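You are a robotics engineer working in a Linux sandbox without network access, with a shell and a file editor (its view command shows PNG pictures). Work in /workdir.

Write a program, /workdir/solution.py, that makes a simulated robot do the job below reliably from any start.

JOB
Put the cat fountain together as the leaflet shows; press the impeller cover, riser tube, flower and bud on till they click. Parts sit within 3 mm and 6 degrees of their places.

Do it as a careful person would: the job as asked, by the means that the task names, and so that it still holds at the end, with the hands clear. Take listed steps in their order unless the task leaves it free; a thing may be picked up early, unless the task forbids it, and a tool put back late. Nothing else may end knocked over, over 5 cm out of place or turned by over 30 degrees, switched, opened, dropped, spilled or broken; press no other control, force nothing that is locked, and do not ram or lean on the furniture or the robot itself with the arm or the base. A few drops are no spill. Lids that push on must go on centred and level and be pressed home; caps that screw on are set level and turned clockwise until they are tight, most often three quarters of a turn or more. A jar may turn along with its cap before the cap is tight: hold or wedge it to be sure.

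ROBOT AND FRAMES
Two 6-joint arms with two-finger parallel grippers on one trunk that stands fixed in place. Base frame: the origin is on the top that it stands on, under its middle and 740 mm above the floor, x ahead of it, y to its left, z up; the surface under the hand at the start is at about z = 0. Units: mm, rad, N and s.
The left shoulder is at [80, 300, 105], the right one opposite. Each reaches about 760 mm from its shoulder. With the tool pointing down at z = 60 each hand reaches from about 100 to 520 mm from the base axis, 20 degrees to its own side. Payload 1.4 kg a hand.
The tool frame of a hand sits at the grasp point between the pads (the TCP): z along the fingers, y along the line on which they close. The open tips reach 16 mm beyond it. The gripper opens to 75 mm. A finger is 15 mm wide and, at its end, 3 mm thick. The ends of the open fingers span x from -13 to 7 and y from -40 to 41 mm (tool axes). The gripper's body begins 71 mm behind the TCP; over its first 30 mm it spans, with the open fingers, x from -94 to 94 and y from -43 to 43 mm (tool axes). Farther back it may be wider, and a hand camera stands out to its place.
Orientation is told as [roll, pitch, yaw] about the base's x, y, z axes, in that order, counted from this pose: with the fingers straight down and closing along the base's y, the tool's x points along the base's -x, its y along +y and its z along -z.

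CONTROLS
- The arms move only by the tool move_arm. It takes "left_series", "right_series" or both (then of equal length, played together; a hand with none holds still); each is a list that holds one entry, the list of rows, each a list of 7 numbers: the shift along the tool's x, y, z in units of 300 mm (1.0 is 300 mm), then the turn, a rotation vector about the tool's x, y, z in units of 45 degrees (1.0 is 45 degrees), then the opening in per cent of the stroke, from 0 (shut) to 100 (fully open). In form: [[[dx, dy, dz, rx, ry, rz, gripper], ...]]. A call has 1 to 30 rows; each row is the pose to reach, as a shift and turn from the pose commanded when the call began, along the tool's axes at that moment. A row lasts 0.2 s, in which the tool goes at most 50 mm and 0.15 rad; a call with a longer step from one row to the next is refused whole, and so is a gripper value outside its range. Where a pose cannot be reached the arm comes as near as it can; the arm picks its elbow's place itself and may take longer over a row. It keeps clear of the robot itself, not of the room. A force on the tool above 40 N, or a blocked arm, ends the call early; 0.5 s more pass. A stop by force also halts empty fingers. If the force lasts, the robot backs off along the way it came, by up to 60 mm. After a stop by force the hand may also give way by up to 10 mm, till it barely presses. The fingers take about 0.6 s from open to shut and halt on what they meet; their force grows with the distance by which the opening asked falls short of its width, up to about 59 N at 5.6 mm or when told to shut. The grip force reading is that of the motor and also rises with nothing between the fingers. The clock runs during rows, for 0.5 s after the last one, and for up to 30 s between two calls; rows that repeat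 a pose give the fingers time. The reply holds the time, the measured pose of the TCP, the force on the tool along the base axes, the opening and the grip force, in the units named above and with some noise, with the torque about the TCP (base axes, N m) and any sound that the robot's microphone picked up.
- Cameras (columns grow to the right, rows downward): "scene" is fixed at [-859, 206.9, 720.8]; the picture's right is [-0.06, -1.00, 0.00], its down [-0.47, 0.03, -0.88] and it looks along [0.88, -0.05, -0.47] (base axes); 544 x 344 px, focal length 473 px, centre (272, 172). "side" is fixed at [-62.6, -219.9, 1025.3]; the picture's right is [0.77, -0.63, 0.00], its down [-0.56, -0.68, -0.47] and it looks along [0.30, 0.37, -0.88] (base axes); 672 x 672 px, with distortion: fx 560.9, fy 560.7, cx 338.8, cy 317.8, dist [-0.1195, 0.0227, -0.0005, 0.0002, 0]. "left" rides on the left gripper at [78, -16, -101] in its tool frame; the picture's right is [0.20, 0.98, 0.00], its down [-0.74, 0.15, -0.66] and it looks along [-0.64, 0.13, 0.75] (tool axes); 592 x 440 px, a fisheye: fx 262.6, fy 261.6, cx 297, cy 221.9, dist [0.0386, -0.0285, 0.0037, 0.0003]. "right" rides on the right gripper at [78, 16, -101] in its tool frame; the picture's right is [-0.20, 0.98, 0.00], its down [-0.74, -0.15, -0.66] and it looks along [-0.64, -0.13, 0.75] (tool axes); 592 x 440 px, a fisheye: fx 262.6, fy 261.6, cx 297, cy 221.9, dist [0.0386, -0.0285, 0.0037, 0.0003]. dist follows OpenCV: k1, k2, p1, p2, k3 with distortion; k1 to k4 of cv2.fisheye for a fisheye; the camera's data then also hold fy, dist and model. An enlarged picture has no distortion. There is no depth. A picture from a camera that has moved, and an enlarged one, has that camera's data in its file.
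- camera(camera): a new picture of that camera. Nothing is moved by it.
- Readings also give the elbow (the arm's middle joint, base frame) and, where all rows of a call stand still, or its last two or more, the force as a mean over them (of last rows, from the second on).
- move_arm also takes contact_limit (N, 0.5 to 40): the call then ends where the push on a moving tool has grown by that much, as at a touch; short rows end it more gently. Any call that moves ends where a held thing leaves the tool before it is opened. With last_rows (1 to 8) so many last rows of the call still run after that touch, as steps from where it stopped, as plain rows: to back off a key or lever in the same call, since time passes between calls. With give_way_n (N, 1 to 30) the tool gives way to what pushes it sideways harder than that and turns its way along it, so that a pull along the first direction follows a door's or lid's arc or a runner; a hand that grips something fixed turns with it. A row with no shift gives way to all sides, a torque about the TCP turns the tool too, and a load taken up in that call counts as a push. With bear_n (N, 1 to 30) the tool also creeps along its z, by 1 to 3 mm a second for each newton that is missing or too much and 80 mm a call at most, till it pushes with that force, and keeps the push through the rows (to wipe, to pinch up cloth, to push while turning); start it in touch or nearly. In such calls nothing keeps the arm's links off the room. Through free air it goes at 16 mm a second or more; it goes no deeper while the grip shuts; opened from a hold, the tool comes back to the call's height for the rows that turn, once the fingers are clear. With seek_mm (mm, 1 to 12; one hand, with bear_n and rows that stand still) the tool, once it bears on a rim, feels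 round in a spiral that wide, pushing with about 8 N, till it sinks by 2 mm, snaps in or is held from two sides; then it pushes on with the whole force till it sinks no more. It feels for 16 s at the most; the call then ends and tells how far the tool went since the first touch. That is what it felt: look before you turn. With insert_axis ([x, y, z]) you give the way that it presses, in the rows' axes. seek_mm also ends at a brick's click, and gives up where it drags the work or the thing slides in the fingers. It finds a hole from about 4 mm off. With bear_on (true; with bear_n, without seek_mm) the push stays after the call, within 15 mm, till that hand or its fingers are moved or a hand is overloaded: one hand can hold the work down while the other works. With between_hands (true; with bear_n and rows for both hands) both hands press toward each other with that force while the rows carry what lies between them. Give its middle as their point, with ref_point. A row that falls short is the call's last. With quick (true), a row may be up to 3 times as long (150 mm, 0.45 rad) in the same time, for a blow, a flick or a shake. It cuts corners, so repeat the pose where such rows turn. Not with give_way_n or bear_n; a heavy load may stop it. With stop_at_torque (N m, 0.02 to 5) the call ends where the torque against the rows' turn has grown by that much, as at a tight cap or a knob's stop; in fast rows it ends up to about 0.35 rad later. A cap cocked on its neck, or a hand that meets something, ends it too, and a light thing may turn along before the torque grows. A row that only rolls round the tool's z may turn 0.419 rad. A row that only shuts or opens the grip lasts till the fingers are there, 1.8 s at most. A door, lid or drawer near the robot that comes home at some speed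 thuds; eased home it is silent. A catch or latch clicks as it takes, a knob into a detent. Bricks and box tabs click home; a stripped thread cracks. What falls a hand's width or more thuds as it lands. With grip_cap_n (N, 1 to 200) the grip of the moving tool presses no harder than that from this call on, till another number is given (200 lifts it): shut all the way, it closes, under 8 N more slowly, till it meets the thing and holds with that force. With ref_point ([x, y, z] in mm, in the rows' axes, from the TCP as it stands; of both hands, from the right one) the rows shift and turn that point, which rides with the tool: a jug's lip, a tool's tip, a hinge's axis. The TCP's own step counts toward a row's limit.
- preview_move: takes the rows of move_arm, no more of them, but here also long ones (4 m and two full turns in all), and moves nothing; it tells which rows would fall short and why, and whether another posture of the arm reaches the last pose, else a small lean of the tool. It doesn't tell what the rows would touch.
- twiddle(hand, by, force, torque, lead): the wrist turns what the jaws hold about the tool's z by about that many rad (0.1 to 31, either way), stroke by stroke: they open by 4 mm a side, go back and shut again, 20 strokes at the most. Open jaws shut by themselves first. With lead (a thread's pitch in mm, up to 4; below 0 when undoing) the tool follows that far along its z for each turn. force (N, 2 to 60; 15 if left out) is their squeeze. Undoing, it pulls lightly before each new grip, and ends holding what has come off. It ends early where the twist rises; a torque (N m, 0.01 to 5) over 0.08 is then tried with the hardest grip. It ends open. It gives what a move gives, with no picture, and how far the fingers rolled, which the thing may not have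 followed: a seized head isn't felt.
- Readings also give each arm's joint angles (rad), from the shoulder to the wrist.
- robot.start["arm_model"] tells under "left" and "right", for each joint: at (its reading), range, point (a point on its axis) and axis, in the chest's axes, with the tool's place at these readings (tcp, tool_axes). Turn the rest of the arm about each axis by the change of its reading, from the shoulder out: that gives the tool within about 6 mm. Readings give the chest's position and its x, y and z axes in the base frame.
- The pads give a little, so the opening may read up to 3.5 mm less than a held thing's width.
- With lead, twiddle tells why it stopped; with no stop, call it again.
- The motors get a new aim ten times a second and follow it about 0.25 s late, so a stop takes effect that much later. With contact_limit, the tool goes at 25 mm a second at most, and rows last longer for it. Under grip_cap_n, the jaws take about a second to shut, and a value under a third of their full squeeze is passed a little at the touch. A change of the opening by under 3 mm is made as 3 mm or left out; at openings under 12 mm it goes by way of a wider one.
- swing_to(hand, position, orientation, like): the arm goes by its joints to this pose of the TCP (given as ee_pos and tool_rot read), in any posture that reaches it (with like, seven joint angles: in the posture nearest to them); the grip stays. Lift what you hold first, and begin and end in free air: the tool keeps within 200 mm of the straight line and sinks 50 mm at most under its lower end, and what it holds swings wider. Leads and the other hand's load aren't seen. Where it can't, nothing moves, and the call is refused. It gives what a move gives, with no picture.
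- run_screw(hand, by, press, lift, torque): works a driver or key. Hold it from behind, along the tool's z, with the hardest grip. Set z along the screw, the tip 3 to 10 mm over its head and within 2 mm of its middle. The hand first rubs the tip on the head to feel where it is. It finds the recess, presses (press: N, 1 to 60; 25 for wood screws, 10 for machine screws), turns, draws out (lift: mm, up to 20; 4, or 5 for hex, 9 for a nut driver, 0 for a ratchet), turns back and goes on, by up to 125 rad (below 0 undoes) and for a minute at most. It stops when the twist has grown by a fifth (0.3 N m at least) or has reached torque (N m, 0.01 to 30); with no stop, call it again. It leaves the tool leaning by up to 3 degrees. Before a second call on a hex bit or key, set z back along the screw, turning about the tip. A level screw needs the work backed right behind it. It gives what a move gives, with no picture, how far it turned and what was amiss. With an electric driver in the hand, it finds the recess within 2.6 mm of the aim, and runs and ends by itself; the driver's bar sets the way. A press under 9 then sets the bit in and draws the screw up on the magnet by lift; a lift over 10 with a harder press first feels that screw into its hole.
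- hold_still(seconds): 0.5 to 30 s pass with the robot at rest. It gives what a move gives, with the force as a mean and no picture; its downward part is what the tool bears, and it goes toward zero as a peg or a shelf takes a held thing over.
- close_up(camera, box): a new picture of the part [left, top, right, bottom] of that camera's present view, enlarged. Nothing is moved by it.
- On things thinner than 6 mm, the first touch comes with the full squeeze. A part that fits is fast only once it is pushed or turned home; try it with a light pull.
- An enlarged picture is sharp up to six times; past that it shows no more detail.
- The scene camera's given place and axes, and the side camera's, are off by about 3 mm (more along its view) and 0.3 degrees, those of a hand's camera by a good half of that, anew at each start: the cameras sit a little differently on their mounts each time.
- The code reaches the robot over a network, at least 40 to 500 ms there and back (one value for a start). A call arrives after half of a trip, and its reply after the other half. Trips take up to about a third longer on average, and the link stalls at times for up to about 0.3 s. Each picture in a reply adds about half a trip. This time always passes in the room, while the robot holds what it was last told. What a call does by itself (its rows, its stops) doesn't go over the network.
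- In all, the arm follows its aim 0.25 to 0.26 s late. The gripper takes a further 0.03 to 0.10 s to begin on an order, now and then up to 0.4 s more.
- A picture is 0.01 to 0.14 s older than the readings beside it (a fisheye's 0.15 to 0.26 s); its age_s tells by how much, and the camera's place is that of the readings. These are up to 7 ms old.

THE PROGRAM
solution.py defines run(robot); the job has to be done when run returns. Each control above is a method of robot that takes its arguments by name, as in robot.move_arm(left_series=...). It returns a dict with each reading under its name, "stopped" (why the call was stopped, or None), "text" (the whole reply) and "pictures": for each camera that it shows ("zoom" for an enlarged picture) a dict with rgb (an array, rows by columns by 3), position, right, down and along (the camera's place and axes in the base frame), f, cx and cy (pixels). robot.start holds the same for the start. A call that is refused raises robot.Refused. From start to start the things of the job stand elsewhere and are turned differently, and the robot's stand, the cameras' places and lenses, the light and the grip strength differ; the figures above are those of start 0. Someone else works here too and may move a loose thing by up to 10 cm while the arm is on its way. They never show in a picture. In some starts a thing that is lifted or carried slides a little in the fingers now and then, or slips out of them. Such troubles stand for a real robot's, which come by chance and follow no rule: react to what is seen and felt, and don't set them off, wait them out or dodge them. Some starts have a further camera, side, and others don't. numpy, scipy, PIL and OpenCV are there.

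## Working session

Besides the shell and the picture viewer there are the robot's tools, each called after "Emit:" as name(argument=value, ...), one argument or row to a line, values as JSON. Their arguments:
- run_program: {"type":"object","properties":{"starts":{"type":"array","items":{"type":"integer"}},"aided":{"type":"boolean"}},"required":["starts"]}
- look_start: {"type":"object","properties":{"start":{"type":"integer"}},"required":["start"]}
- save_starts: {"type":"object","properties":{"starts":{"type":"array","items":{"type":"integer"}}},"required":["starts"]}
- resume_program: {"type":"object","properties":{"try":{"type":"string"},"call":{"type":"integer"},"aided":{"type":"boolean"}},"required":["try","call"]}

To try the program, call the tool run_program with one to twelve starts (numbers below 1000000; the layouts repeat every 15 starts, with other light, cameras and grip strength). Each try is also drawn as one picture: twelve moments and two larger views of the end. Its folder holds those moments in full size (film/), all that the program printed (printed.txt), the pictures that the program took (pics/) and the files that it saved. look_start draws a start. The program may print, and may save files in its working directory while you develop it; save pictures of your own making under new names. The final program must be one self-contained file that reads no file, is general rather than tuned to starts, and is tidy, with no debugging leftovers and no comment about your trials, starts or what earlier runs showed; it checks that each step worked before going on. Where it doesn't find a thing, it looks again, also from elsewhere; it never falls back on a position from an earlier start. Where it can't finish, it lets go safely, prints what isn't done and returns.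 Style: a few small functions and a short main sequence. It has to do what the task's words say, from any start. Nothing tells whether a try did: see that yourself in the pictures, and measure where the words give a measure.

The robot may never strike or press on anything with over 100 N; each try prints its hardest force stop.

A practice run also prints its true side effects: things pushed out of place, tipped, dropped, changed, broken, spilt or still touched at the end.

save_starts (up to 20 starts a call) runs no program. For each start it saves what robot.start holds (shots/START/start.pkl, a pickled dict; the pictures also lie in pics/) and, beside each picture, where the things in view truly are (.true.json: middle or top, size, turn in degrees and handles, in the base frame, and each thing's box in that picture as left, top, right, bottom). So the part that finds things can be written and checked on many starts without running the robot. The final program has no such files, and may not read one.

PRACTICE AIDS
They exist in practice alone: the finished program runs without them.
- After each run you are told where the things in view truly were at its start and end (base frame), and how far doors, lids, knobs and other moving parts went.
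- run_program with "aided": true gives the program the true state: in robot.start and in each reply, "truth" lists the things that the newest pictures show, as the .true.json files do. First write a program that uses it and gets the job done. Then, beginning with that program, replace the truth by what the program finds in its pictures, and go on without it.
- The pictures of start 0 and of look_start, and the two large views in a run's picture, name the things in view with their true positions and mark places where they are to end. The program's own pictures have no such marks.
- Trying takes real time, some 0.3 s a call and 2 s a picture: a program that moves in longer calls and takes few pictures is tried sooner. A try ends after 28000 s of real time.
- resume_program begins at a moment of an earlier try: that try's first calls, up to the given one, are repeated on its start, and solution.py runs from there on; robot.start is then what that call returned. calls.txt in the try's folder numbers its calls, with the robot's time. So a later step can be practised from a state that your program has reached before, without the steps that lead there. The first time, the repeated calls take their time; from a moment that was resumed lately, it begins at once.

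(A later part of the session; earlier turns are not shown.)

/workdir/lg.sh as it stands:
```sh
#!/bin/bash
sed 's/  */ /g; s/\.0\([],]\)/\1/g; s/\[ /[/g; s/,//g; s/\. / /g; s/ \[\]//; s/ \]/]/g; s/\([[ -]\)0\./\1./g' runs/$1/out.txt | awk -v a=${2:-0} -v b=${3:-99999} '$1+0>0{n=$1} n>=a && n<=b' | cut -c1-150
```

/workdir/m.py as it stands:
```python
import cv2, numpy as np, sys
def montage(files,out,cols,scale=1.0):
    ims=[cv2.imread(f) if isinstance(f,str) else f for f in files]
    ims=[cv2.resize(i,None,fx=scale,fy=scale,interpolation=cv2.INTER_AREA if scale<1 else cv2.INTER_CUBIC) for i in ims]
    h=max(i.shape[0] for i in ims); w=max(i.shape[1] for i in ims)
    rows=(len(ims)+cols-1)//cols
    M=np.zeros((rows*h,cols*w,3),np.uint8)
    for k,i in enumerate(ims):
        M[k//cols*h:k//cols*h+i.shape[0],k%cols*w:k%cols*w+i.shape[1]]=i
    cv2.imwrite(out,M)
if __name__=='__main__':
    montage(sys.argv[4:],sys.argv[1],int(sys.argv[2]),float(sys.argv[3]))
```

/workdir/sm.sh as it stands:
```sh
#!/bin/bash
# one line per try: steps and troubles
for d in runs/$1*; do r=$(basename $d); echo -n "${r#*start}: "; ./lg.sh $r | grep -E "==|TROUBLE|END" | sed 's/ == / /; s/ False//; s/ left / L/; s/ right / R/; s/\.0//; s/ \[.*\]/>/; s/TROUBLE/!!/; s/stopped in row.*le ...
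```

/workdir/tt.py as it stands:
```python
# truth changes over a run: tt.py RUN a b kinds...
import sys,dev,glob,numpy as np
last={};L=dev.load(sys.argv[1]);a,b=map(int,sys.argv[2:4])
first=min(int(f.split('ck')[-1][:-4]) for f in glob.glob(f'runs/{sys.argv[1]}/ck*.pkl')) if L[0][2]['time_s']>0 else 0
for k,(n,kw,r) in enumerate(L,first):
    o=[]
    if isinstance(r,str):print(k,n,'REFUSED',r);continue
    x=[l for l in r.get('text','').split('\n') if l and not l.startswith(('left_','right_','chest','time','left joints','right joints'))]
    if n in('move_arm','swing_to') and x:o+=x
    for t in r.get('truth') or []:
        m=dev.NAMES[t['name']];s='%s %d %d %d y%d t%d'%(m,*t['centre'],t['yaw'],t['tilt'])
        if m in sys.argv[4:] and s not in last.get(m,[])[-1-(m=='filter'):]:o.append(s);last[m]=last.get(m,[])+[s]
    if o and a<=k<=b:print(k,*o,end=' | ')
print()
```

```bash
cd /workdir; ./sm.sh 031 | grep '!!'; ./lg.sh 031_start53 49 134 | grep -v found; python tt.py 031_start53 48 134 sleeve; ./lg.sh 031_start69 115 226 | grep -v found
```

```text
53: 48 drag sleeve L63>;!! Lhand is held up by something;111 drag sleeve L63>;!! sleeve is not where it was;END 0;
55: 48 drag flower L60>;67 pump L32;!! pump does not go into its place;132 pump L6;173 impeller L24;213 cover L10;256 sleeve L46>;279 sleeve L6;316 tube L12;353 deck L12;394 filter L;429 filter L6;460 dish L12;511 flower L40>;554 flower L12;!! Larm does not reach;645 flower L12;708 bud L10;END 11;
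57: 48 pump L18>;71 pump L6;103 impeller R12;141 cover L6;190 sleeve L6;230 tube R12;269 deck L6;316 filter R6;357 filter R24;388 dish L12;431 flower L12;491 bud R20;!! bud is not where it was;541 bud R18;END 11;
69: 48 pump L6;81 impeller R12;122 cover L6;!! cover is not where it was;173 cover L6;!! cover is not where it was;222 cover L6;!! cover is not where it was;END 2;
52 fit sleeve .76 moved [.1 -2.9 -2.4 .1 -.3 -0] err [1.9 -3.5 .8] true [757 545 12] 0
TROUBLE the left hand is held up by something
111 == drag sleeve left 63.0 [-139.8 23.6 -0]
115 fit sleeve .77 moved [1.4 -.2 -.3 .2 -.3 .2] err [1.3 -3.7 .5] true [759 545 12] 0
119 entry [.4 -.1 -.2]
120 fit sleeve .69 moved [-.6 .1 .3 .1 -.2 -.1] err [.7 -3.6 .8] true [759 545 12] 0
123 entry [-.2 -.2 -1]
128 drag from [.3 .4 .3]
129 pinched .0
131 dragged .0 [2 -1.4 2.2]
134 fit sleeve .12 moved [-22.5 15.6 .4 -.1 -0 -.1] err [-183.5 34.6 1.2] true [781 546 12] 0
TROUBLE the sleeve is not where it was
END 0
57 sleeve 758 545 12 y-78 t0 | 65 sleeve 759 545 12 y-79 t0 | 121 sleeve 760 544 12 y-79 t0 | 129 sleeve 781 546 12 y-43 t0 | 
115 dip 0 0 9 [-.1 -.6 -13.5] .88 [.3 -.2 .6]
116 sink [-.6 -.5 -.7] [6 10.5 5.6]
117 sink [-.5 -.7 -1.8] [5 7.4 10.4]
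118 sink [-.3 -.3 -1.6] [-6 -10.9 -.1]
121 fit impeller .79 moved [-1.2 0 -.9 .2 -.3 .7] err [-2 -2.2 .2] true [303 96 41] 0
122 off [-1.2 0 -.9 .1 -.1 .7]
122 == cover left 6.0 False
128 fit cover .24 moved [1.2 7.1 1.2 -0 0 -2.5] err [5.4 5.8 .3] true [460 118 11] 0
TROUBLE the cover is not where it was
173 == cover left 6.0 False
177 fit cover .2 moved [-1.7 5.8 .9 0 0 3.9] err [6.1 6 -2.1] true [460 118 11] 0
TROUBLE the cover is not where it was
222 == cover left 6.0 False
226 fit cover .23 moved [-5 8.7 1.7 0 -0 -18.3] err [5.3 9.3 -2] true [460 118 11] 0
TROUBLE the cover is not where it was
END 2
```

```bash
cd /workdir && python tj.py 031_start53 53 66 | cut -c1-110; ./lg.sh 031_start55 80 108 | grep -v "held\|found" | head -14; ./lg.sh 031_start55 570 625 | grep -v "found" | tail -12; ./lg.sh 031_start57 491 500; python m.py v/a.png 4 0.5 runs/031_start69/f128_cover.jpg runs/031_start69/f177_cover.jpg runs/031_start53/f052_sleeve.jpg runs/031_start53/f120_sleeve.jpg
```

```text
53 move_ 15 dq [ -24.3  138.9 -235.5   97.7   20.8   15.2] aim-q [-8. 23. -6.  2. 13.  9.] tau/K [  -7.   -7. 
54 move_ 1 dq [ 1.6  0.2 -3.2  1.2 -0.  -2.2] aim-q [-1. -2. -1. -6. -0.  1.] tau/K [  6.  -8.  -4. -10.  14. 
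55 move_ 2 dq [ -0.5  -1.9  17.5 -13.2 -17.4   0.5] aim-q [-0. -7. -3. -7. -4.  1.] tau/K [ -4.  -2.  -2. -11.
56 move_ 2 dq [ -0.6  -0.6 -18.2   0.2  -0.3  -0.4] aim-q [ 0. -6. 15. -7. -4.  1.] tau/K [ -6.   9.  20. 145.
57 move_ 4 dq [ 3.3 15.4 -3.2 18.4 -0.6  0. ] aim-q [ -3. -14.  18.  -9.  -3.   1.] tau/K [  11.  -30.  -38. -
58 move_ 2 dq [ -2.  -16.7  19.8  -1.9   0.4   0.1] aim-q [-1.  3. -1. -7. -3.  1.] tau/K [  6.  11.  20. 140.
59 move_ 4 dq [ -0.9   1.2 -18.1 -14.5   1.1   0.3] aim-q [-0. -5. 17. -7. -4.  1.] tau/K [-11.  10.  14.  86.
60 move_ 4 dq [-0.6 17.3 -7.2 23.8  0.6  0.1] aim-q [  0. -16.  24. -15.  -5.   1.] tau/K [  -1.  -13.  -22. -
61 move_ 2 dq [ 0.  -1.9  4.1 -4.6  0.  -0.5] aim-q [  0. -11.  20. -10.  -5.   1.] tau/K [  -6.   -7.  -17. -
62 move_ 3 dq [ 1.8 -6.6 -1.6  1.8  0.1  0.6] aim-q [ -1.  -6.  21. -12.  -5.   1.] tau/K [ -2.  16.  21. 136.
63 move_ 2 dq [ 0.1 -1.  18.8 -3.6 -2.1 -0.4] aim-q [-1. -4.  3. -8. -3.  1.] tau/K [-11.  16.  26. 176. -20. 
64 move_ 4 dq [ -1.5 -24.    0.9 -25.    2.8  -0.2] aim-q [ 0. 12.  2.  5. -6.  1.] tau/K [  -9.  -18.  -34. -
65 move_ 4 dq [  1.5  47.3 -22.7  31.8  -0.6   1.1] aim-q [ -1. -35.  24. -28.  -5.   0.] tau/K [ -2.  -3.  11
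66 move_ 30 dq [  189.6 -1351.7   871.8   969.1  -203.9  -711.7] aim-q [  6. -14.  15.  24. -13. -24.] tau/K [
84 fit pump .67 moved [-.4 .8 -.7 0 .1 0] err [-1.1 1.7 -.2] true [377 139 76] 0
84 fit pump .66 moved [-.4 .8 -.7 0 .1 0] err [-1.1 1.7 -.2] true [377 139 76] 0
85 fit basin .72 moved [-.3 1.3 -1 -.1 .1 -.1] err [-1.5 .9 -1.4] true [394 152 48] 0
88 fit pump 0 moved [0 0 0 -0 -0 .] err [-.9 .8 -.2] true [377 139 41] 0
88 fit pump 0 moved [0 0 0 -0 -0 .] err [-.9 .8 -.2] true [377 139 41] 0
89 fit basin .76 moved [.4 -.8 .9 .2 .4 .3] err [-.3 .5 -.6] true [394 152 48] 0
95 dip 0 0 0 [-.2 -.3 .1] .14 [-3.4 2.5 1]
96 dip 0 0 5 [.5 -1.1 -0] .15 [-.8 3 2]
97 dip 0 0 9 [3 -1.9 -0] .53 [-1.8 1.9 .6]
98 fit pump 0 moved [-0 -0 0 0 0 -.] err [-1.6 1.2 -.4] true [381 137 38] 1
98 fit pump 0 moved [-0 -0 0 0 0 -.] err [-1.6 1.2 -.4] true [381 137 38] 1
TROUBLE the pump does not go into its place
592 fit basin .81 moved [.6 1 -.5 .2 .3 -.1] err [-.5 .5 16.1] true [393 152 48] 0
593 fit tube .92 moved [0 -.5 .4 0 0 0] err [-.7 1.2 -.7] true [393 152 85] 0
598 fit flower .78 moved [.1 .1 0 -0 .1 -.3] err [.1 2.3 .1] true [391 150 150] 0
598 fit flower .78 moved [.1 0 0 -.1 .1 -.3] err [.1 2.3 .1] true [391 150 150] 0
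598 held [.2 .1 -0 -.1 .1 -.3]
608 dip 0 0 0 [-.3 .2 -0] .28 [-4.9 2.3 .2]
609 dip 0 0 5 [-.5 .3 -.4] .31 [-4.4 2.4 1.1]
610 dip 0 0 9 [-.5 -.1 -.1] .27 [-5.1 2.8 .4]
611 fit flower .78 moved [2.2 .4 .3 .9 -5.2 -.9] err [-.3 1.8 -1.6] true [393 151 148] 6
611 fit flower .79 moved [2.2 .4 .3 1.1 -5.3 -.9] err [-.3 1.8 -1.6] true [393 151 148] 6
611 held [-1.5 -.1 -0 .5 -5.3 -1]
TROUBLE the left arm does not reach
491 off [.2 -.1 1.1 -0 -.3 -1.3]
491 == bud right 20.0 False
496 fit bud .03 moved [1.6 3.5 -.1 -0 0 -0] err [-21.2 100.9 -.1] true [161 -462 9] 0
TROUBLE the bud is not where it was
```

View /workdir/v/a.png

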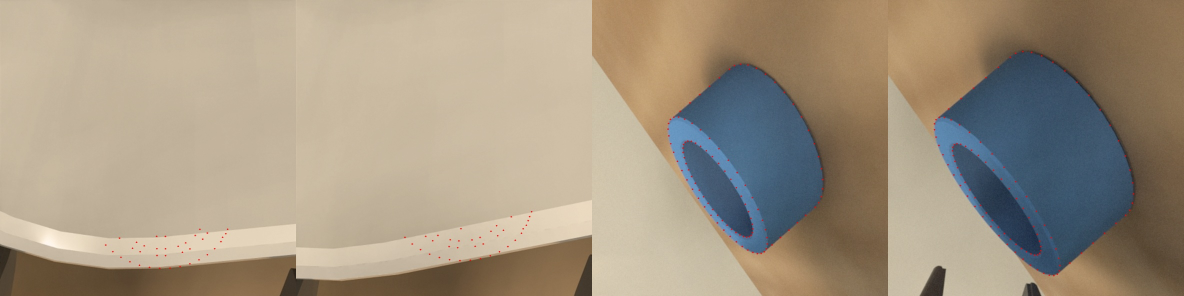

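```bash
cd /workdir && cat > ds.py <<'E'
# dips needed per insertion
import sys,re,glob,collections
R=collections.defaultdict(list)
for f in sorted(sum((glob.glob(f'runs/{p}*/out.txt') for p in sys.argv[1:]),[])):
    n=0;kind=None;pr=''
    for l in list(open(f))+['== end']:
        m=re.search(r'== (\w+)',l)
        if m:
            if n:R[kind].append('%d%s%s'%(n,pr,'(%s)'%f.split('start')[1][:-8] if n>6 else ''))
            kind=m[1];n=0;pr=''
        n+=' dip ' in l
        m=re.search(r'press (\d+)',l)
        if m:pr={'14':'','21':"'",'27':'"','32':'!'}[m[1]]
for k,v in R.items():print(k,*v)
E
python ds.py 030 031; for r in 62 64 65 66; do ./lg.sh 031_start$r | awk '/== flower/{f=1} /== bud/{f=0} f' | grep -E " dip|press|off" | cut -c1-60 | tr '\n' ';'; echo; done
```

```text
pump 1 1 1 3 1 1 3 1 1 2 1 1 1 1
impeller 1 1 1 1 1 1 1 1 2 1 1 1 3
cover 2' 2 2 2 2 2 2 2 2' 2 2 2
tube 1 1' 1' 1 1" 1' 1' 1' 2 3 1' 1'
deck 4 7(55) 2 2 2 2 2 3 2 2 2 8(66)
filter 1 1 1 1 1 1 1 1 1 4 1 1 1 1 1 1 1 1 1 1 1 1
dish 20(55) 18(55) 2 18(57) 2 2 4 8(67) 4 2 5 2 4 20(66)
flower 1' 2' 1' 2' 4' 3 1' 2' 1' 1' 2' 1'
bud 1 1 1 1 1 1 1 1 1 1 2
474 dip 0 0 0 [.1 -.1 -2.8] .71 [-1.7 -.3 .3];478 press 14 [-1.9 -.7 -.3 -.3 .6 -.1] [.1 1.2 10.1];479 press 21 [-6.9 -.4 -2.8 -0 .4 .2] [.5 -1.2 20.6] ['heard;483 off [.2 .5 .9 .4 -.2 -1.3];
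500 dip 0 0 0 [.4 -.2 -2.7] .88 [-3.2 -.9 -1];504 press 14 [.6 -.4 .7 -0 .1 -0] [-3.5 -1.1 11.8];505 press 21 [-1.2 -.7 -.7 -.1 -.3 -0] [1.1 -2 20.6] ['heard;509 off [-.1 .3 .9 .3 -.2 -.9];
469 dip 0 0 0 [-0 -.1 -.2] 1.3 [-3.7 .9 .8];470 dip 0 0 5 [.4 .2 -1.7] 2.16 [-.2 -1.9 1.8];474 press 14 [-.5 .2 -.7 .1 0 .1] [-.6 3.1 14.3];475 press 21 [-2.8 -.1 -3.3 -0 .3 -.2] [.7 -1.6 23.2] ['hear;479 off [-.2 -.3 .6 .1 -.1 .6];
511 dip 0 0 0 [.4 .2 -3] .88 [-2.5 1 -.4];514 press 14 [.9 .4 1.4 .1 -.1 -.1] [-3.1 2.6 10.6];515 press 21 [-.2 .4 -0 .1 -.4 -.1] [1.6 -1.6 21.3] ['heard:;519 off [-0 .1 1.4 -.1 -.4 -1.3];
```

```bash
cd /workdir && wc -l src/*.py && cat src/a_base.py src/b_arm.py
```

```text
   60 src/a_base.py
  342 src/b_arm.py
  157 src/c_parts.py
  136 src/d_see.py
  240 src/e_plan.py
  101 src/f_find.py
  404 src/g_act.py
 1440 total
"""Puts the cat fountain together, guided by the two hand cameras.

Poses are 4 x 4 matrices in mm. A part's frame lies in the middle of its underside. A hand's frame lies at its TCP,
with z up along the wrist, y along the closing line and the camera on the side of -x.
"""
import collections
import contextlib
import copy
import itertools

import cv2
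import numpy as np
from numpy.linalg import inv, norm
from scipy.spatial.distance import cdist
from scipy.spatial.transform import Rotation


class Trouble(Exception):
    """A step did not work."""


# ---------------------------------------------------------------- geometry

UP = np.array([0, 0, 1.0])


def pose(shift=(0, 0, 0), turn=(0, 0, 0)):
    T = np.eye(4)
    T[:3, :3], T[:3, 3] = cv2.Rodrigues(np.array(turn, float))[0], shift
    return T


def place(x=0, y=0, z=0, yaw=0):
    return pose((x, y, z), (0, 0, yaw))


def twist(T):
    return np.r_[T[:3, 3], Rotation.from_matrix(T[:3, :3]).as_rotvec()]


def apply(T, points):
    return points @ T[:3, :3].T + T[:3, 3]


def unit(v):
    return v / (norm(v, axis=-1, keepdims=True) + 1e-12)


def yaw_of(T):
    return np.arctan2(T[1, 0] - T[0, 1], T[0, 0] + T[1, 1])


def lean_of(T):
    return np.degrees(np.arccos(np.clip(T[2, 2], -1, 1)))


def grid(*axes):
    return np.stack(np.meshgrid(*axes, indexing='ij'), -1).reshape(-1, len(axes)).astype(float)


# ---------------------------------------------------------------- the arms

AXES = np.eye(3)[[2, 1, 1, 1, 0, 2]]
LINKS = np.array([[20, 0, 105], [0, 0, 264], [245, 0, 60], [0, 0, -74], [0, 0, 0], [-44, 0, -166.25]])
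LIMITS = np.array([[-2.58, -1.536, -1.536, -3.107, -1.536, -2.06], [2.58, 2.06, 1.483, -0.035, 1.536, 2.06]])
MASSES = np.array([0, 1.2, 0.85, 0.46, 0.35, 0.35])                # kg, in the middle of each link
SAG = np.radians([0, 0.05, 0.07, 0.3, 1.35, 0]) * 1e-3             # rad for each N mm about a joint
PLAY = np.radians([0.15, 0, 0, 0, 0, 0])                           # between motor and link
STIFFNESS = np.array([80, 80, 80, 10, 10, 10]) * 1e3               # N mm for each rad
FRICTION = np.array([6, 6, 6, 8, 11, 10]) * 1e-3                   # rad by which a moving joint trails its aim without load
KICK = np.array([7, 19, 17, 8, 9, 8]) * 1e-3                       # rad more by which one row's aim must lead to stir a joint
ERRORS = np.array([(0, 0.7), (0, 0.7), (0.5, 0.9), (-0.1, 0.2), (-0.9, 0.3), (0, 0.1),   # mean and spread (mm, degrees) of:
                   (0, 0.4), (0.3, 0.4), (-0.5, 0.4), (0.5, 2.5), (0, 1.5), (0, 2.5),    # first place of the TCP, lean of the
                   *[(0, 1.8)] * 3, *[(0, 0.17)] * 3])                                   # foot, joints, mount of the camera
FINGER = [(-16, 6, 3), (-8, 13, 4), (0, 20, 5), (12, 32, 9), (24, 44, 14), (36, 60, 19), (48, 95, 24), (62, 95, 25),
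          (82, 95, 25)]                                            # z, far edge, thickness


def chain(q):
    """The hand's pose and the joints' places and axes, in the frame of the arm's foot."""
    T, points, axes = np.eye(4), [np.zeros(3)], []
    for axis, link, angle in zip(AXES, LINKS, q):
        T = T @ pose(turn=axis * angle)
        T[:3, 3] = apply(T, link)
        points.append(T[:3, 3])
        axes.append(T[:3, :3] @ axis)
    return T, np.array(points), np.array(axes)


def angles(T):
    """The inverse of chain; not a number where the pose lies too far off."""
    wrist = apply(T, -LINKS[5])
    swing = np.arctan2(wrist[1], wrist[0])
    R = place(yaw=-swing) @ T
    pitch = np.arctan2(R[0, 2], R[2, 2])
    x, z = np.hypot(*wrist[:2]) - 20 + 74 * np.sin(pitch), wrist[2] - 105 + 74 * np.cos(pitch)
    cosine = (264 ** 2 + x * x + z * z - LINKS[2] @ LINKS[2]) / (528 * np.hypot(x, z))
    upper = np.arctan2(x, z) - (np.arccos(cosine) if cosine < 1 else np.nan)
    fore = np.arctan2(60, 245) - np.arctan2(z - 264 * np.cos(upper), x - 264 * np.sin(upper))
    return np.array([swing, upper, fore - upper, pitch - fore, -np.arcsin(R[1, 2]), np.arctan2(R[1, 0], R[1, 1])])


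def weight(q, load=0):
    """The torque about each joint of the arm's own weight and of a load (N) in its hand."""
    _, points, axes = chain(q)
    levers = np.cross(np.vstack([(points[1:] + points[:-1]) / 2, points[-1]]) - points[:-1, None], axes[:, None])[..., 2]
    return np.triu(levers) @ [*(9.81 * MASSES), load]


def sag(q):
    return SAG * weight(q)


def friction(q, load=0):
    return FRICTION + 0.18 * abs(weight(q, load)) / STIFFNESS


def between(a, b, pace=1):
    """Postures from a to b, so close that one row gets from each to the next."""
    count = 1
    while True:
        steps = np.diff([chain(q)[0] for q in np.linspace(a, b, count + 1)], axis=0)
        size = max(norm(steps[:, :3, 3], axis=1).max() / 46, norm(steps[:, :3, :3], axis=(1, 2)).max() / 0.198) / pace
        if size < 1:
            return list(np.linspace(a, b, count + 1)[1:])
        count = int(count * size) + 1


def finger_points(opening, side):
    return np.array([(x, side * (opening / 2 + y), z) for z, edge, thick in FINGER
                     for x in np.linspace(-6, edge, 2 + edge // 12) for y in (0, thick)])


class Arm:
    """One arm: what it reads, what it was last told, and how far its readings are from the truth."""

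    def __init__(self, robot, name):
        self.robot, self.name, self.side = robot, name, 1 if name == 'left' else -1
        self.foot, self.mirror = place(60, 300 * self.side), np.array([self.side, 1, 1, 1, self.side, self.side])
        self.lead, self.kick = np.zeros((2, 6)), KICK
        self.grip, self.load, self.grasp, self.held = 75, None, None, None
        self.other, self.parked, self.wood = None, None, None
        self.trailing, self.clicked = np.zeros(6), False
        self.read(robot.start)
        self.aim = self.first = self.trailing = self.q
        self.told_mount = inv(self.foot @ chain(self.q)[0]) @ camera_pose(robot.start['pictures'][name])
        self.correct(np.zeros(len(ERRORS)))

    def correct(self, sizes):
        """Takes on these errors, each given in units of its usual spread."""
        e = (ERRORS[:, 0] + ERRORS[:, 1] * sizes).reshape(6, 3)
        self.offsets, self.mount = np.radians(e[2:4].ravel()), self.told_mount @ pose(e[4], np.radians(e[5]))
        self.base = self.foot @ pose(turn=np.radians(e[1]))
        self.base[:3, 3] += e[0] + (self.foot @ chain(self.first)[0] - self.hand(self.links(self.first)))[:3, 3]

    def read(self, reply):
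        turn = Rotation.from_euler('xyz', reply[self.name + '_tool_rot']).as_rotvec()
        joints = np.array(reply[self.name + '_joint angles'])[[0, 1, 3, 4, 5, 6]] - np.radians([0, 0, 90, 90, 90, 0])
        joints *= [-self.side, 1, 1, 1, self.side, self.side]
        finer = angles(inv(self.foot) @ pose(reply[self.name + '_ee_pos'], turn))
        self.q = 0.7 * finer + 0.3 * joints if np.all(abs(finer - joints) < 0.008) else joints
        self.trailing = np.clip(self.trailing, self.q - PLAY, self.q + PLAY)
        self.opening, self.reply = reply[self.name + '_opening'], reply
        self.clicked = self.clicked or 'snap' in reply['text'] or 'click' in reply['text']
        if self.load:
            self.load.pose = self.hand() @ self.held

    def links(self, q=None):
        """The angles of the links for these motor angles, or as they stand now."""
        return self.trailing + sag(self.q) if q is None else q + sag(q)

    def hand(self, links=None):
        """The true pose of the hand."""
        return self.base @ chain((self.links() if links is None else links) + self.offsets)[0]

    def solve(self, T, margin=0.03):
        """The motor angles that truly bring the hand to T, or None."""
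        q = angles(inv(self.base) @ T) - self.offsets
        return q - sag(q) if np.all(q > LIMITS[0] + margin) and np.all(q < LIMITS[1] - margin) else None

    def hand_balls(self, opening):
        """Balls (x, y, z, radius) that fill the hand, in its own frame."""
        groups = [(finger_points(opening, 1), 0), (finger_points(opening, -1), 0), (grid((4, 32, 60, 86), (-33, 0, 33), [72]), 11),
                  (grid([44], [0], (105, 135, 166)), 32), (grid((-45, -5), [-8 * self.side], [125]), 20),
                  (apply(self.mount, grid((-16, 0, 16), (-16, 16), (-29, 3))), 0)]
        return np.vstack([np.c_[points, radius + 3 * (points[:, 2] > 5)] for points, radius in groups])

    def arm_balls(self, q):
        """Balls that fill the arm from the upper arm to the wrist."""
        _, points, axes = chain(q + self.offsets)
        middles = [*np.linspace(points[1], points[2], 7)[3:], *np.linspace(points[2], points[3], 7)[1:], points[4] + 60 * axes[4]]
        return np.c_[apply(self.base, np.array(middles)), [42] * 10 + [48]]

    def swing(self, q):
        """A move by the joints, after which the arm's aim is known exactly."""
        T = self.foot @ chain(q)[0]
        self.read(self.robot.swing_to(hand=self.name, position=T[:3, 3].tolist(),
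                                      orientation=Rotation.from_matrix(T[:3, :3]).as_euler('xyz').tolist()))
        self.aim = q

    def send(self, aims, **options):
        """Plays the aims as rows, with more rows between those that lie far apart. Returns the replies' text."""
        rows, text = [q for a, b in zip([self.aim, *aims], aims) for q in between(a, b)], ''
        for k in range(0, len(rows), 30):
            origin = inv(chain(self.aim)[0])
            scale = np.array([-300, 300, -300, -np.pi / 4, np.pi / 4, -np.pi / 4])
            series = [[*map(float, twist(origin @ chain(q)[0]) / scale), float(self.grip / 0.75)] for q in rows[k:k + 30]]
            self.read(self.robot.move_arm(**{self.name + '_series': [series]}, **options))
            self.aim, text = rows[k:k + 30][-1], text + self.reply['text']
            dropped = self.load and ('left the tool' in text or self.opening < 0.3 * self.grasp.width)
            if dropped or self.reply['stopped']:
                self.aim = self.q if self.reply['stopped'] else self.aim
                self.load = None if dropped else self.load
                raise Trouble(self.reply['stopped'] or 'a part slipped out of the %s hand' % self.name)
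        return text

    def follow(self, path, force=0):
        """Goes through these motor angles, with each joint's aim ahead by what its friction takes."""
        path = np.array([self.q, *path])
        steps = np.diff(path, axis=0)
        ways = np.clip(steps / 0.0007, -1, 1)
        leads = ways * ([friction(q, self.burden()) for q in path[1:]] + (self.lead[1] - self.lead[0]) / 2)
        aims = leads + [self.calm(q, push) for q, push in zip(path, np.linspace(0, force, len(path)))][1:]
        text = self.send([self.calm(self.q) + 0.8 * leads[0], *aims, *[aims[-1]] * (3 if abs(steps[-1]).max() > 0.04 else 1)])
        if not force:
            moved = (self.q - path[max(len(path) - 4, 0)]) * ways[-1] > 0.0015
            for j in np.flatnonzero(abs(ways[-1]) == 1):
                k, short = int(ways[-1, j] > 0), path[-1, j] - self.q[j]
                self.lead[k, j] += np.clip(short, -0.006, 0.006) * (0.25 if moved[j] else 0.3)
        return text

    def fingers(self, opening, **options):
        self.grip = opening
        self.send([self.aim] * 2, **options)

    def line(self, goal, step=20, start=None):
        """Motor angles along the straight way from here, or from the start, to the goal."""
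        start = self.hand() if start is None else start
        way = twist(inv(start) @ goal)
        shares = np.linspace(0, 1, 2 + int(max(norm(way[:3]), 200 * norm(way[3:])) / step))[1:]
        path = [self.solve(start @ pose(*(way * s).reshape(2, 3)), 0) for s in shares]
        if path[-1] is None:
            raise Trouble('the %s arm does not reach' % self.name)
        return [q for q in path if q is not None]

    def lines(self, goals, step):
        """Motor angles along the straight ways from here to one goal after the other."""
        return [q for start, goal in zip([self.hand(), *goals], goals) for q in self.line(goal, step, start)]

    def levers(self, point):
        """How the point moves, and how the hand turns about the vertical, with each joint."""
        _, points, axes = chain(self.links() + self.offsets)
        axes = axes @ self.base[:3, :3].T
        return np.vstack([np.cross(axes, point - apply(self.base, points[:-1])).T, axes[:, 2]])

    def burden(self):
        return WEIGHTS.get(self.load.kind, 0.2) if self.load else 0

    def calm(self, q, force=0):
        """The aim at which the joints stay at q without their friction, while the hand presses down with this force."""
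        return q + self.lead.mean(0) + (weight(q, force) - weight(q, self.burden() + 0.3)) / STIFFNESS

    def rest(self):
        """Brings the aim back to where the joints are, so that their friction holds them."""
        self.send([self.calm(self.q)])

    def holding(self, T):
        """The hand's pose with its load at T."""
        return T @ inv(self.held)

    def lacking(self, goal, tip, twisted, coarse=np.inf):
        """The joints' turns that bring the tip (a point of the hand) to where it lies at the goal.

        Foot and elbow cannot make fine steps; they take part only if they are off by more than coarse.
        """
        T, turns = self.hand(), (self.line(goal)[-1] - self.q) * [1, 0, 1, 0, 0, 0]
        miss, levers = np.r_[apply(goal, tip) - apply(T, tip), yaw_of(goal @ inv(T))], self.levers(apply(T, tip))
        turns *= abs(turns) > coarse
        joints = [1, 3, 4, 5][:3 + (abs(miss[3]) > twisted)]
        turns[joints] = np.linalg.solve(levers[:len(joints), joints], (miss - levers @ turns)[:len(joints)])
        return turns, levers

    def nudge(self, goal, tip, within, twisted=0.1, spare=0):
        """Brings the tip to the goal by short kicks, which friction turns into fine steps.

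        With spare it stays about that far above, from where the shoulder alone takes it to the goal.
        """
        self.rest()
        for count in range(24):
            if norm(apply(goal, tip) - apply(self.hand(), tip)) > 25 - 0.7 * count:
                raise Trouble('the %s hand is held up by something' % self.name)
            wanted, levers = self.lacking(goal, tip, twisted, 0.01 * (1 + count))
            wanted[1] += spare / levers[2, 1]
            limits = np.array([0, max(spare / 2, 0.8), 0, within, within, 0]) * (1 + count / 12)
            wanted = np.clip(wanted, -0.04, 0.04) * (abs(wanted) * norm(levers[:3], axis=0) > limits)
            if not wanted.any():
                break
            ways, target = np.sign(wanted), self.q + wanted
            calm = np.where(ways, self.calm(target), self.aim)
            self.send([calm + ways * (friction(self.q, self.burden()) + self.kick) + np.clip(wanted, -0.01, 0.01), calm])
            short = np.clip(ways * (target - self.q) / (abs(wanted) + 0.001), -1, 1)
            self.kick = np.clip(self.kick + 0.28 * KICK * short, 0.1 * KICK, 2.6 * KICK)

    def stir(self, goal, tip, size, twisted=0.1, force=2):
        """Lets the shoulder bear down past the goal; with a size, where it is, as the wrist aims ever wider about."""
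        wanted, levers = self.lacking(goal, tip, twisted)
        wanted[1] = wanted[1] * (size == 0) - (1 if size else 3) / levers[2, 1] + friction(self.q)[1]
        centre = self.calm(self.q + wanted, force if size else force / 3)
        sway = [np.sin(2 * np.pi * k / np.array([1, 1, 1, 3.1, 4.4, 5.7]))
                * (friction(self.q) + 0.001 + size / 200 * min(k / 16, (23 - k) / 3)) for k in range(24 if size else 0)]
        self.send([*np.linspace(self.aim, centre, 3 if size else 6)[1:], *(centre + step for step in sway), centre])

    def look(self, point=None, radius=0):
        """A picture: the whole view, or a close-up of what lies within the radius of the point."""
        if point is None:
            return View(self, self.robot.camera(camera=self.name)['pictures'][self.name])
        lens = self.robot.start['pictures'][self.name]
        middle = apply(inv(self.hand() @ self.mount), point)
        spots = pixels(lens, middle + radius * unit(grid(*[(-1, 0, 1)] * 3)))
        size = np.array(lens['rgb'].shape[1::-1])
        half = np.clip(np.ptp(spots, axis=0).max() / 2, 40, 170)
        centre = np.clip((spots.min(0) + spots.max(0)) / 2, half, size - half)
        box = [int(v) for v in (*(centre - half), *(centre + half))]
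        return View(self, self.robot.close_up(camera=self.name, box=box)['pictures']['zoom'])


# ---------------------------------------------------------------- pictures

def camera_pose(picture):
    axes = np.array([picture['right'], picture['down'], picture['along']]).T
    return pose(picture['position'], Rotation.from_matrix(axes).as_rotvec())


def bend(lens, angle):
    return np.polyval([*lens['dist'][::-1], 1], angle ** 2)


def pixels(lens, points):
    """Where points of the camera's frame show in its picture."""
    if lens.get('model') == 'fisheye':
        angle = np.arctan2(norm(points[..., :2], axis=-1), points[..., 2])[..., None]
        flat = unit(points[..., :2]) * angle * bend(lens, np.minimum(angle, 1.6))
    else:
        flat = points[..., :2] / np.maximum(points[..., 2:], 1e-3)
    return flat * [lens['f'], lens.get('fy', lens['f'])] + [lens['cx'] - 0.5, lens['cy'] - 0.5]


def rays(lens, spots):
    """The inverse of pixels, for a fisheye."""
    flat = (spots + 0.5 - [lens['cx'], lens['cy']]) / [lens['f'], lens['fy']]
    angle = radius = norm(flat, axis=1, keepdims=True)
    for _ in range(6):
        angle = radius / bend(lens, angle)
    return np.c_[unit(flat) * np.sin(angle), np.cos(angle)]


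def sample(image, spots):
    """The image's values at these pixels."""
    flat = spots.reshape(-1, 2).astype(np.float32)
    rows = np.pad(flat, ((0, 1000 - len(flat) % 1000), (0, 0))).reshape(-1, 1000, 2)
    values = cv2.remap(image, rows, None, cv2.INTER_LINEAR, borderMode=cv2.BORDER_REPLICATE)
    return values.reshape(-1, *image.shape[2:])[:len(flat)].reshape(spots.shape[:-1] + image.shape[2:])


class View:
    """A hand camera's picture with the posture that it was taken in."""

    def __init__(self, arm, picture):
        change = angles(inv(arm.foot) @ camera_pose(picture) @ inv(arm.told_mount)) - arm.q
        self.arm, self.lens, self.rgb = arm, picture, picture['rgb']
        self.links = arm.links() + (0.45 * change if np.all(abs(change) < 0.01) else 0)
        self.pose, self.mount, self.opening, self.lines = arm.hand(self.links) @ arm.mount, arm.mount, arm.opening, None
        self.clear = cv2.circle(np.zeros((800, 800), np.uint8), (400, 400), 370, 1, -1)
        body = grid((-8, 95), (-66, 66), (58, 130))
        for block in (body, *(finger_points(arm.opening, side) for side in (1, -1))):
            corners = apply(inv(arm.mount), block)
            cv2.fillConvexPoly(self.clear, cv2.convexHull(np.int32(400 + 200 * corners[:, :2] / corners[:, 2:])), 0)
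        self.clear = cv2.erode(self.clear, np.ones((7, 7)))

    def tones(self, blur):
        return cv2.GaussianBlur(np.sqrt(self.rgb.astype(np.float32) + 8), (0, 0), blur)

    def grain(self):
        """Thin lines where the picture has edges, holding the cosine and sine of twice their direction."""
        if self.lines is None:
            down, right = np.gradient(self.tones(1), axis=(0, 1))
            field = np.dstack([(down ** 2 - right ** 2).sum(2), -2 * (down * right).sum(2)])
            self.lines = field / (cv2.dilate(norm(field, axis=2), np.ones((5, 5))) + 0.015)[..., None]
        return self.lines

    def project(self, points):
        return pixels(self.lens, apply(inv(self.pose), points))

    def shows(self, points):
        """Which of the points lie in the picture and not behind the gripper."""
        local = apply(inv(self.pose), points)
        spots = pixels(self.lens, local)
        framed = np.all((spots > 3) & (spots < np.array(self.rgb.shape[1::-1]) - 4), axis=-1)
        in_jaws = np.all(abs(apply(self.mount, local)) < (25, self.opening / 2 - 1, 50), axis=-1)
        return framed & (in_jaws | (sample(self.clear, 400 + 200 * local[..., :2] / np.maximum(local[..., 2:], 1e-3)) > 0))
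```

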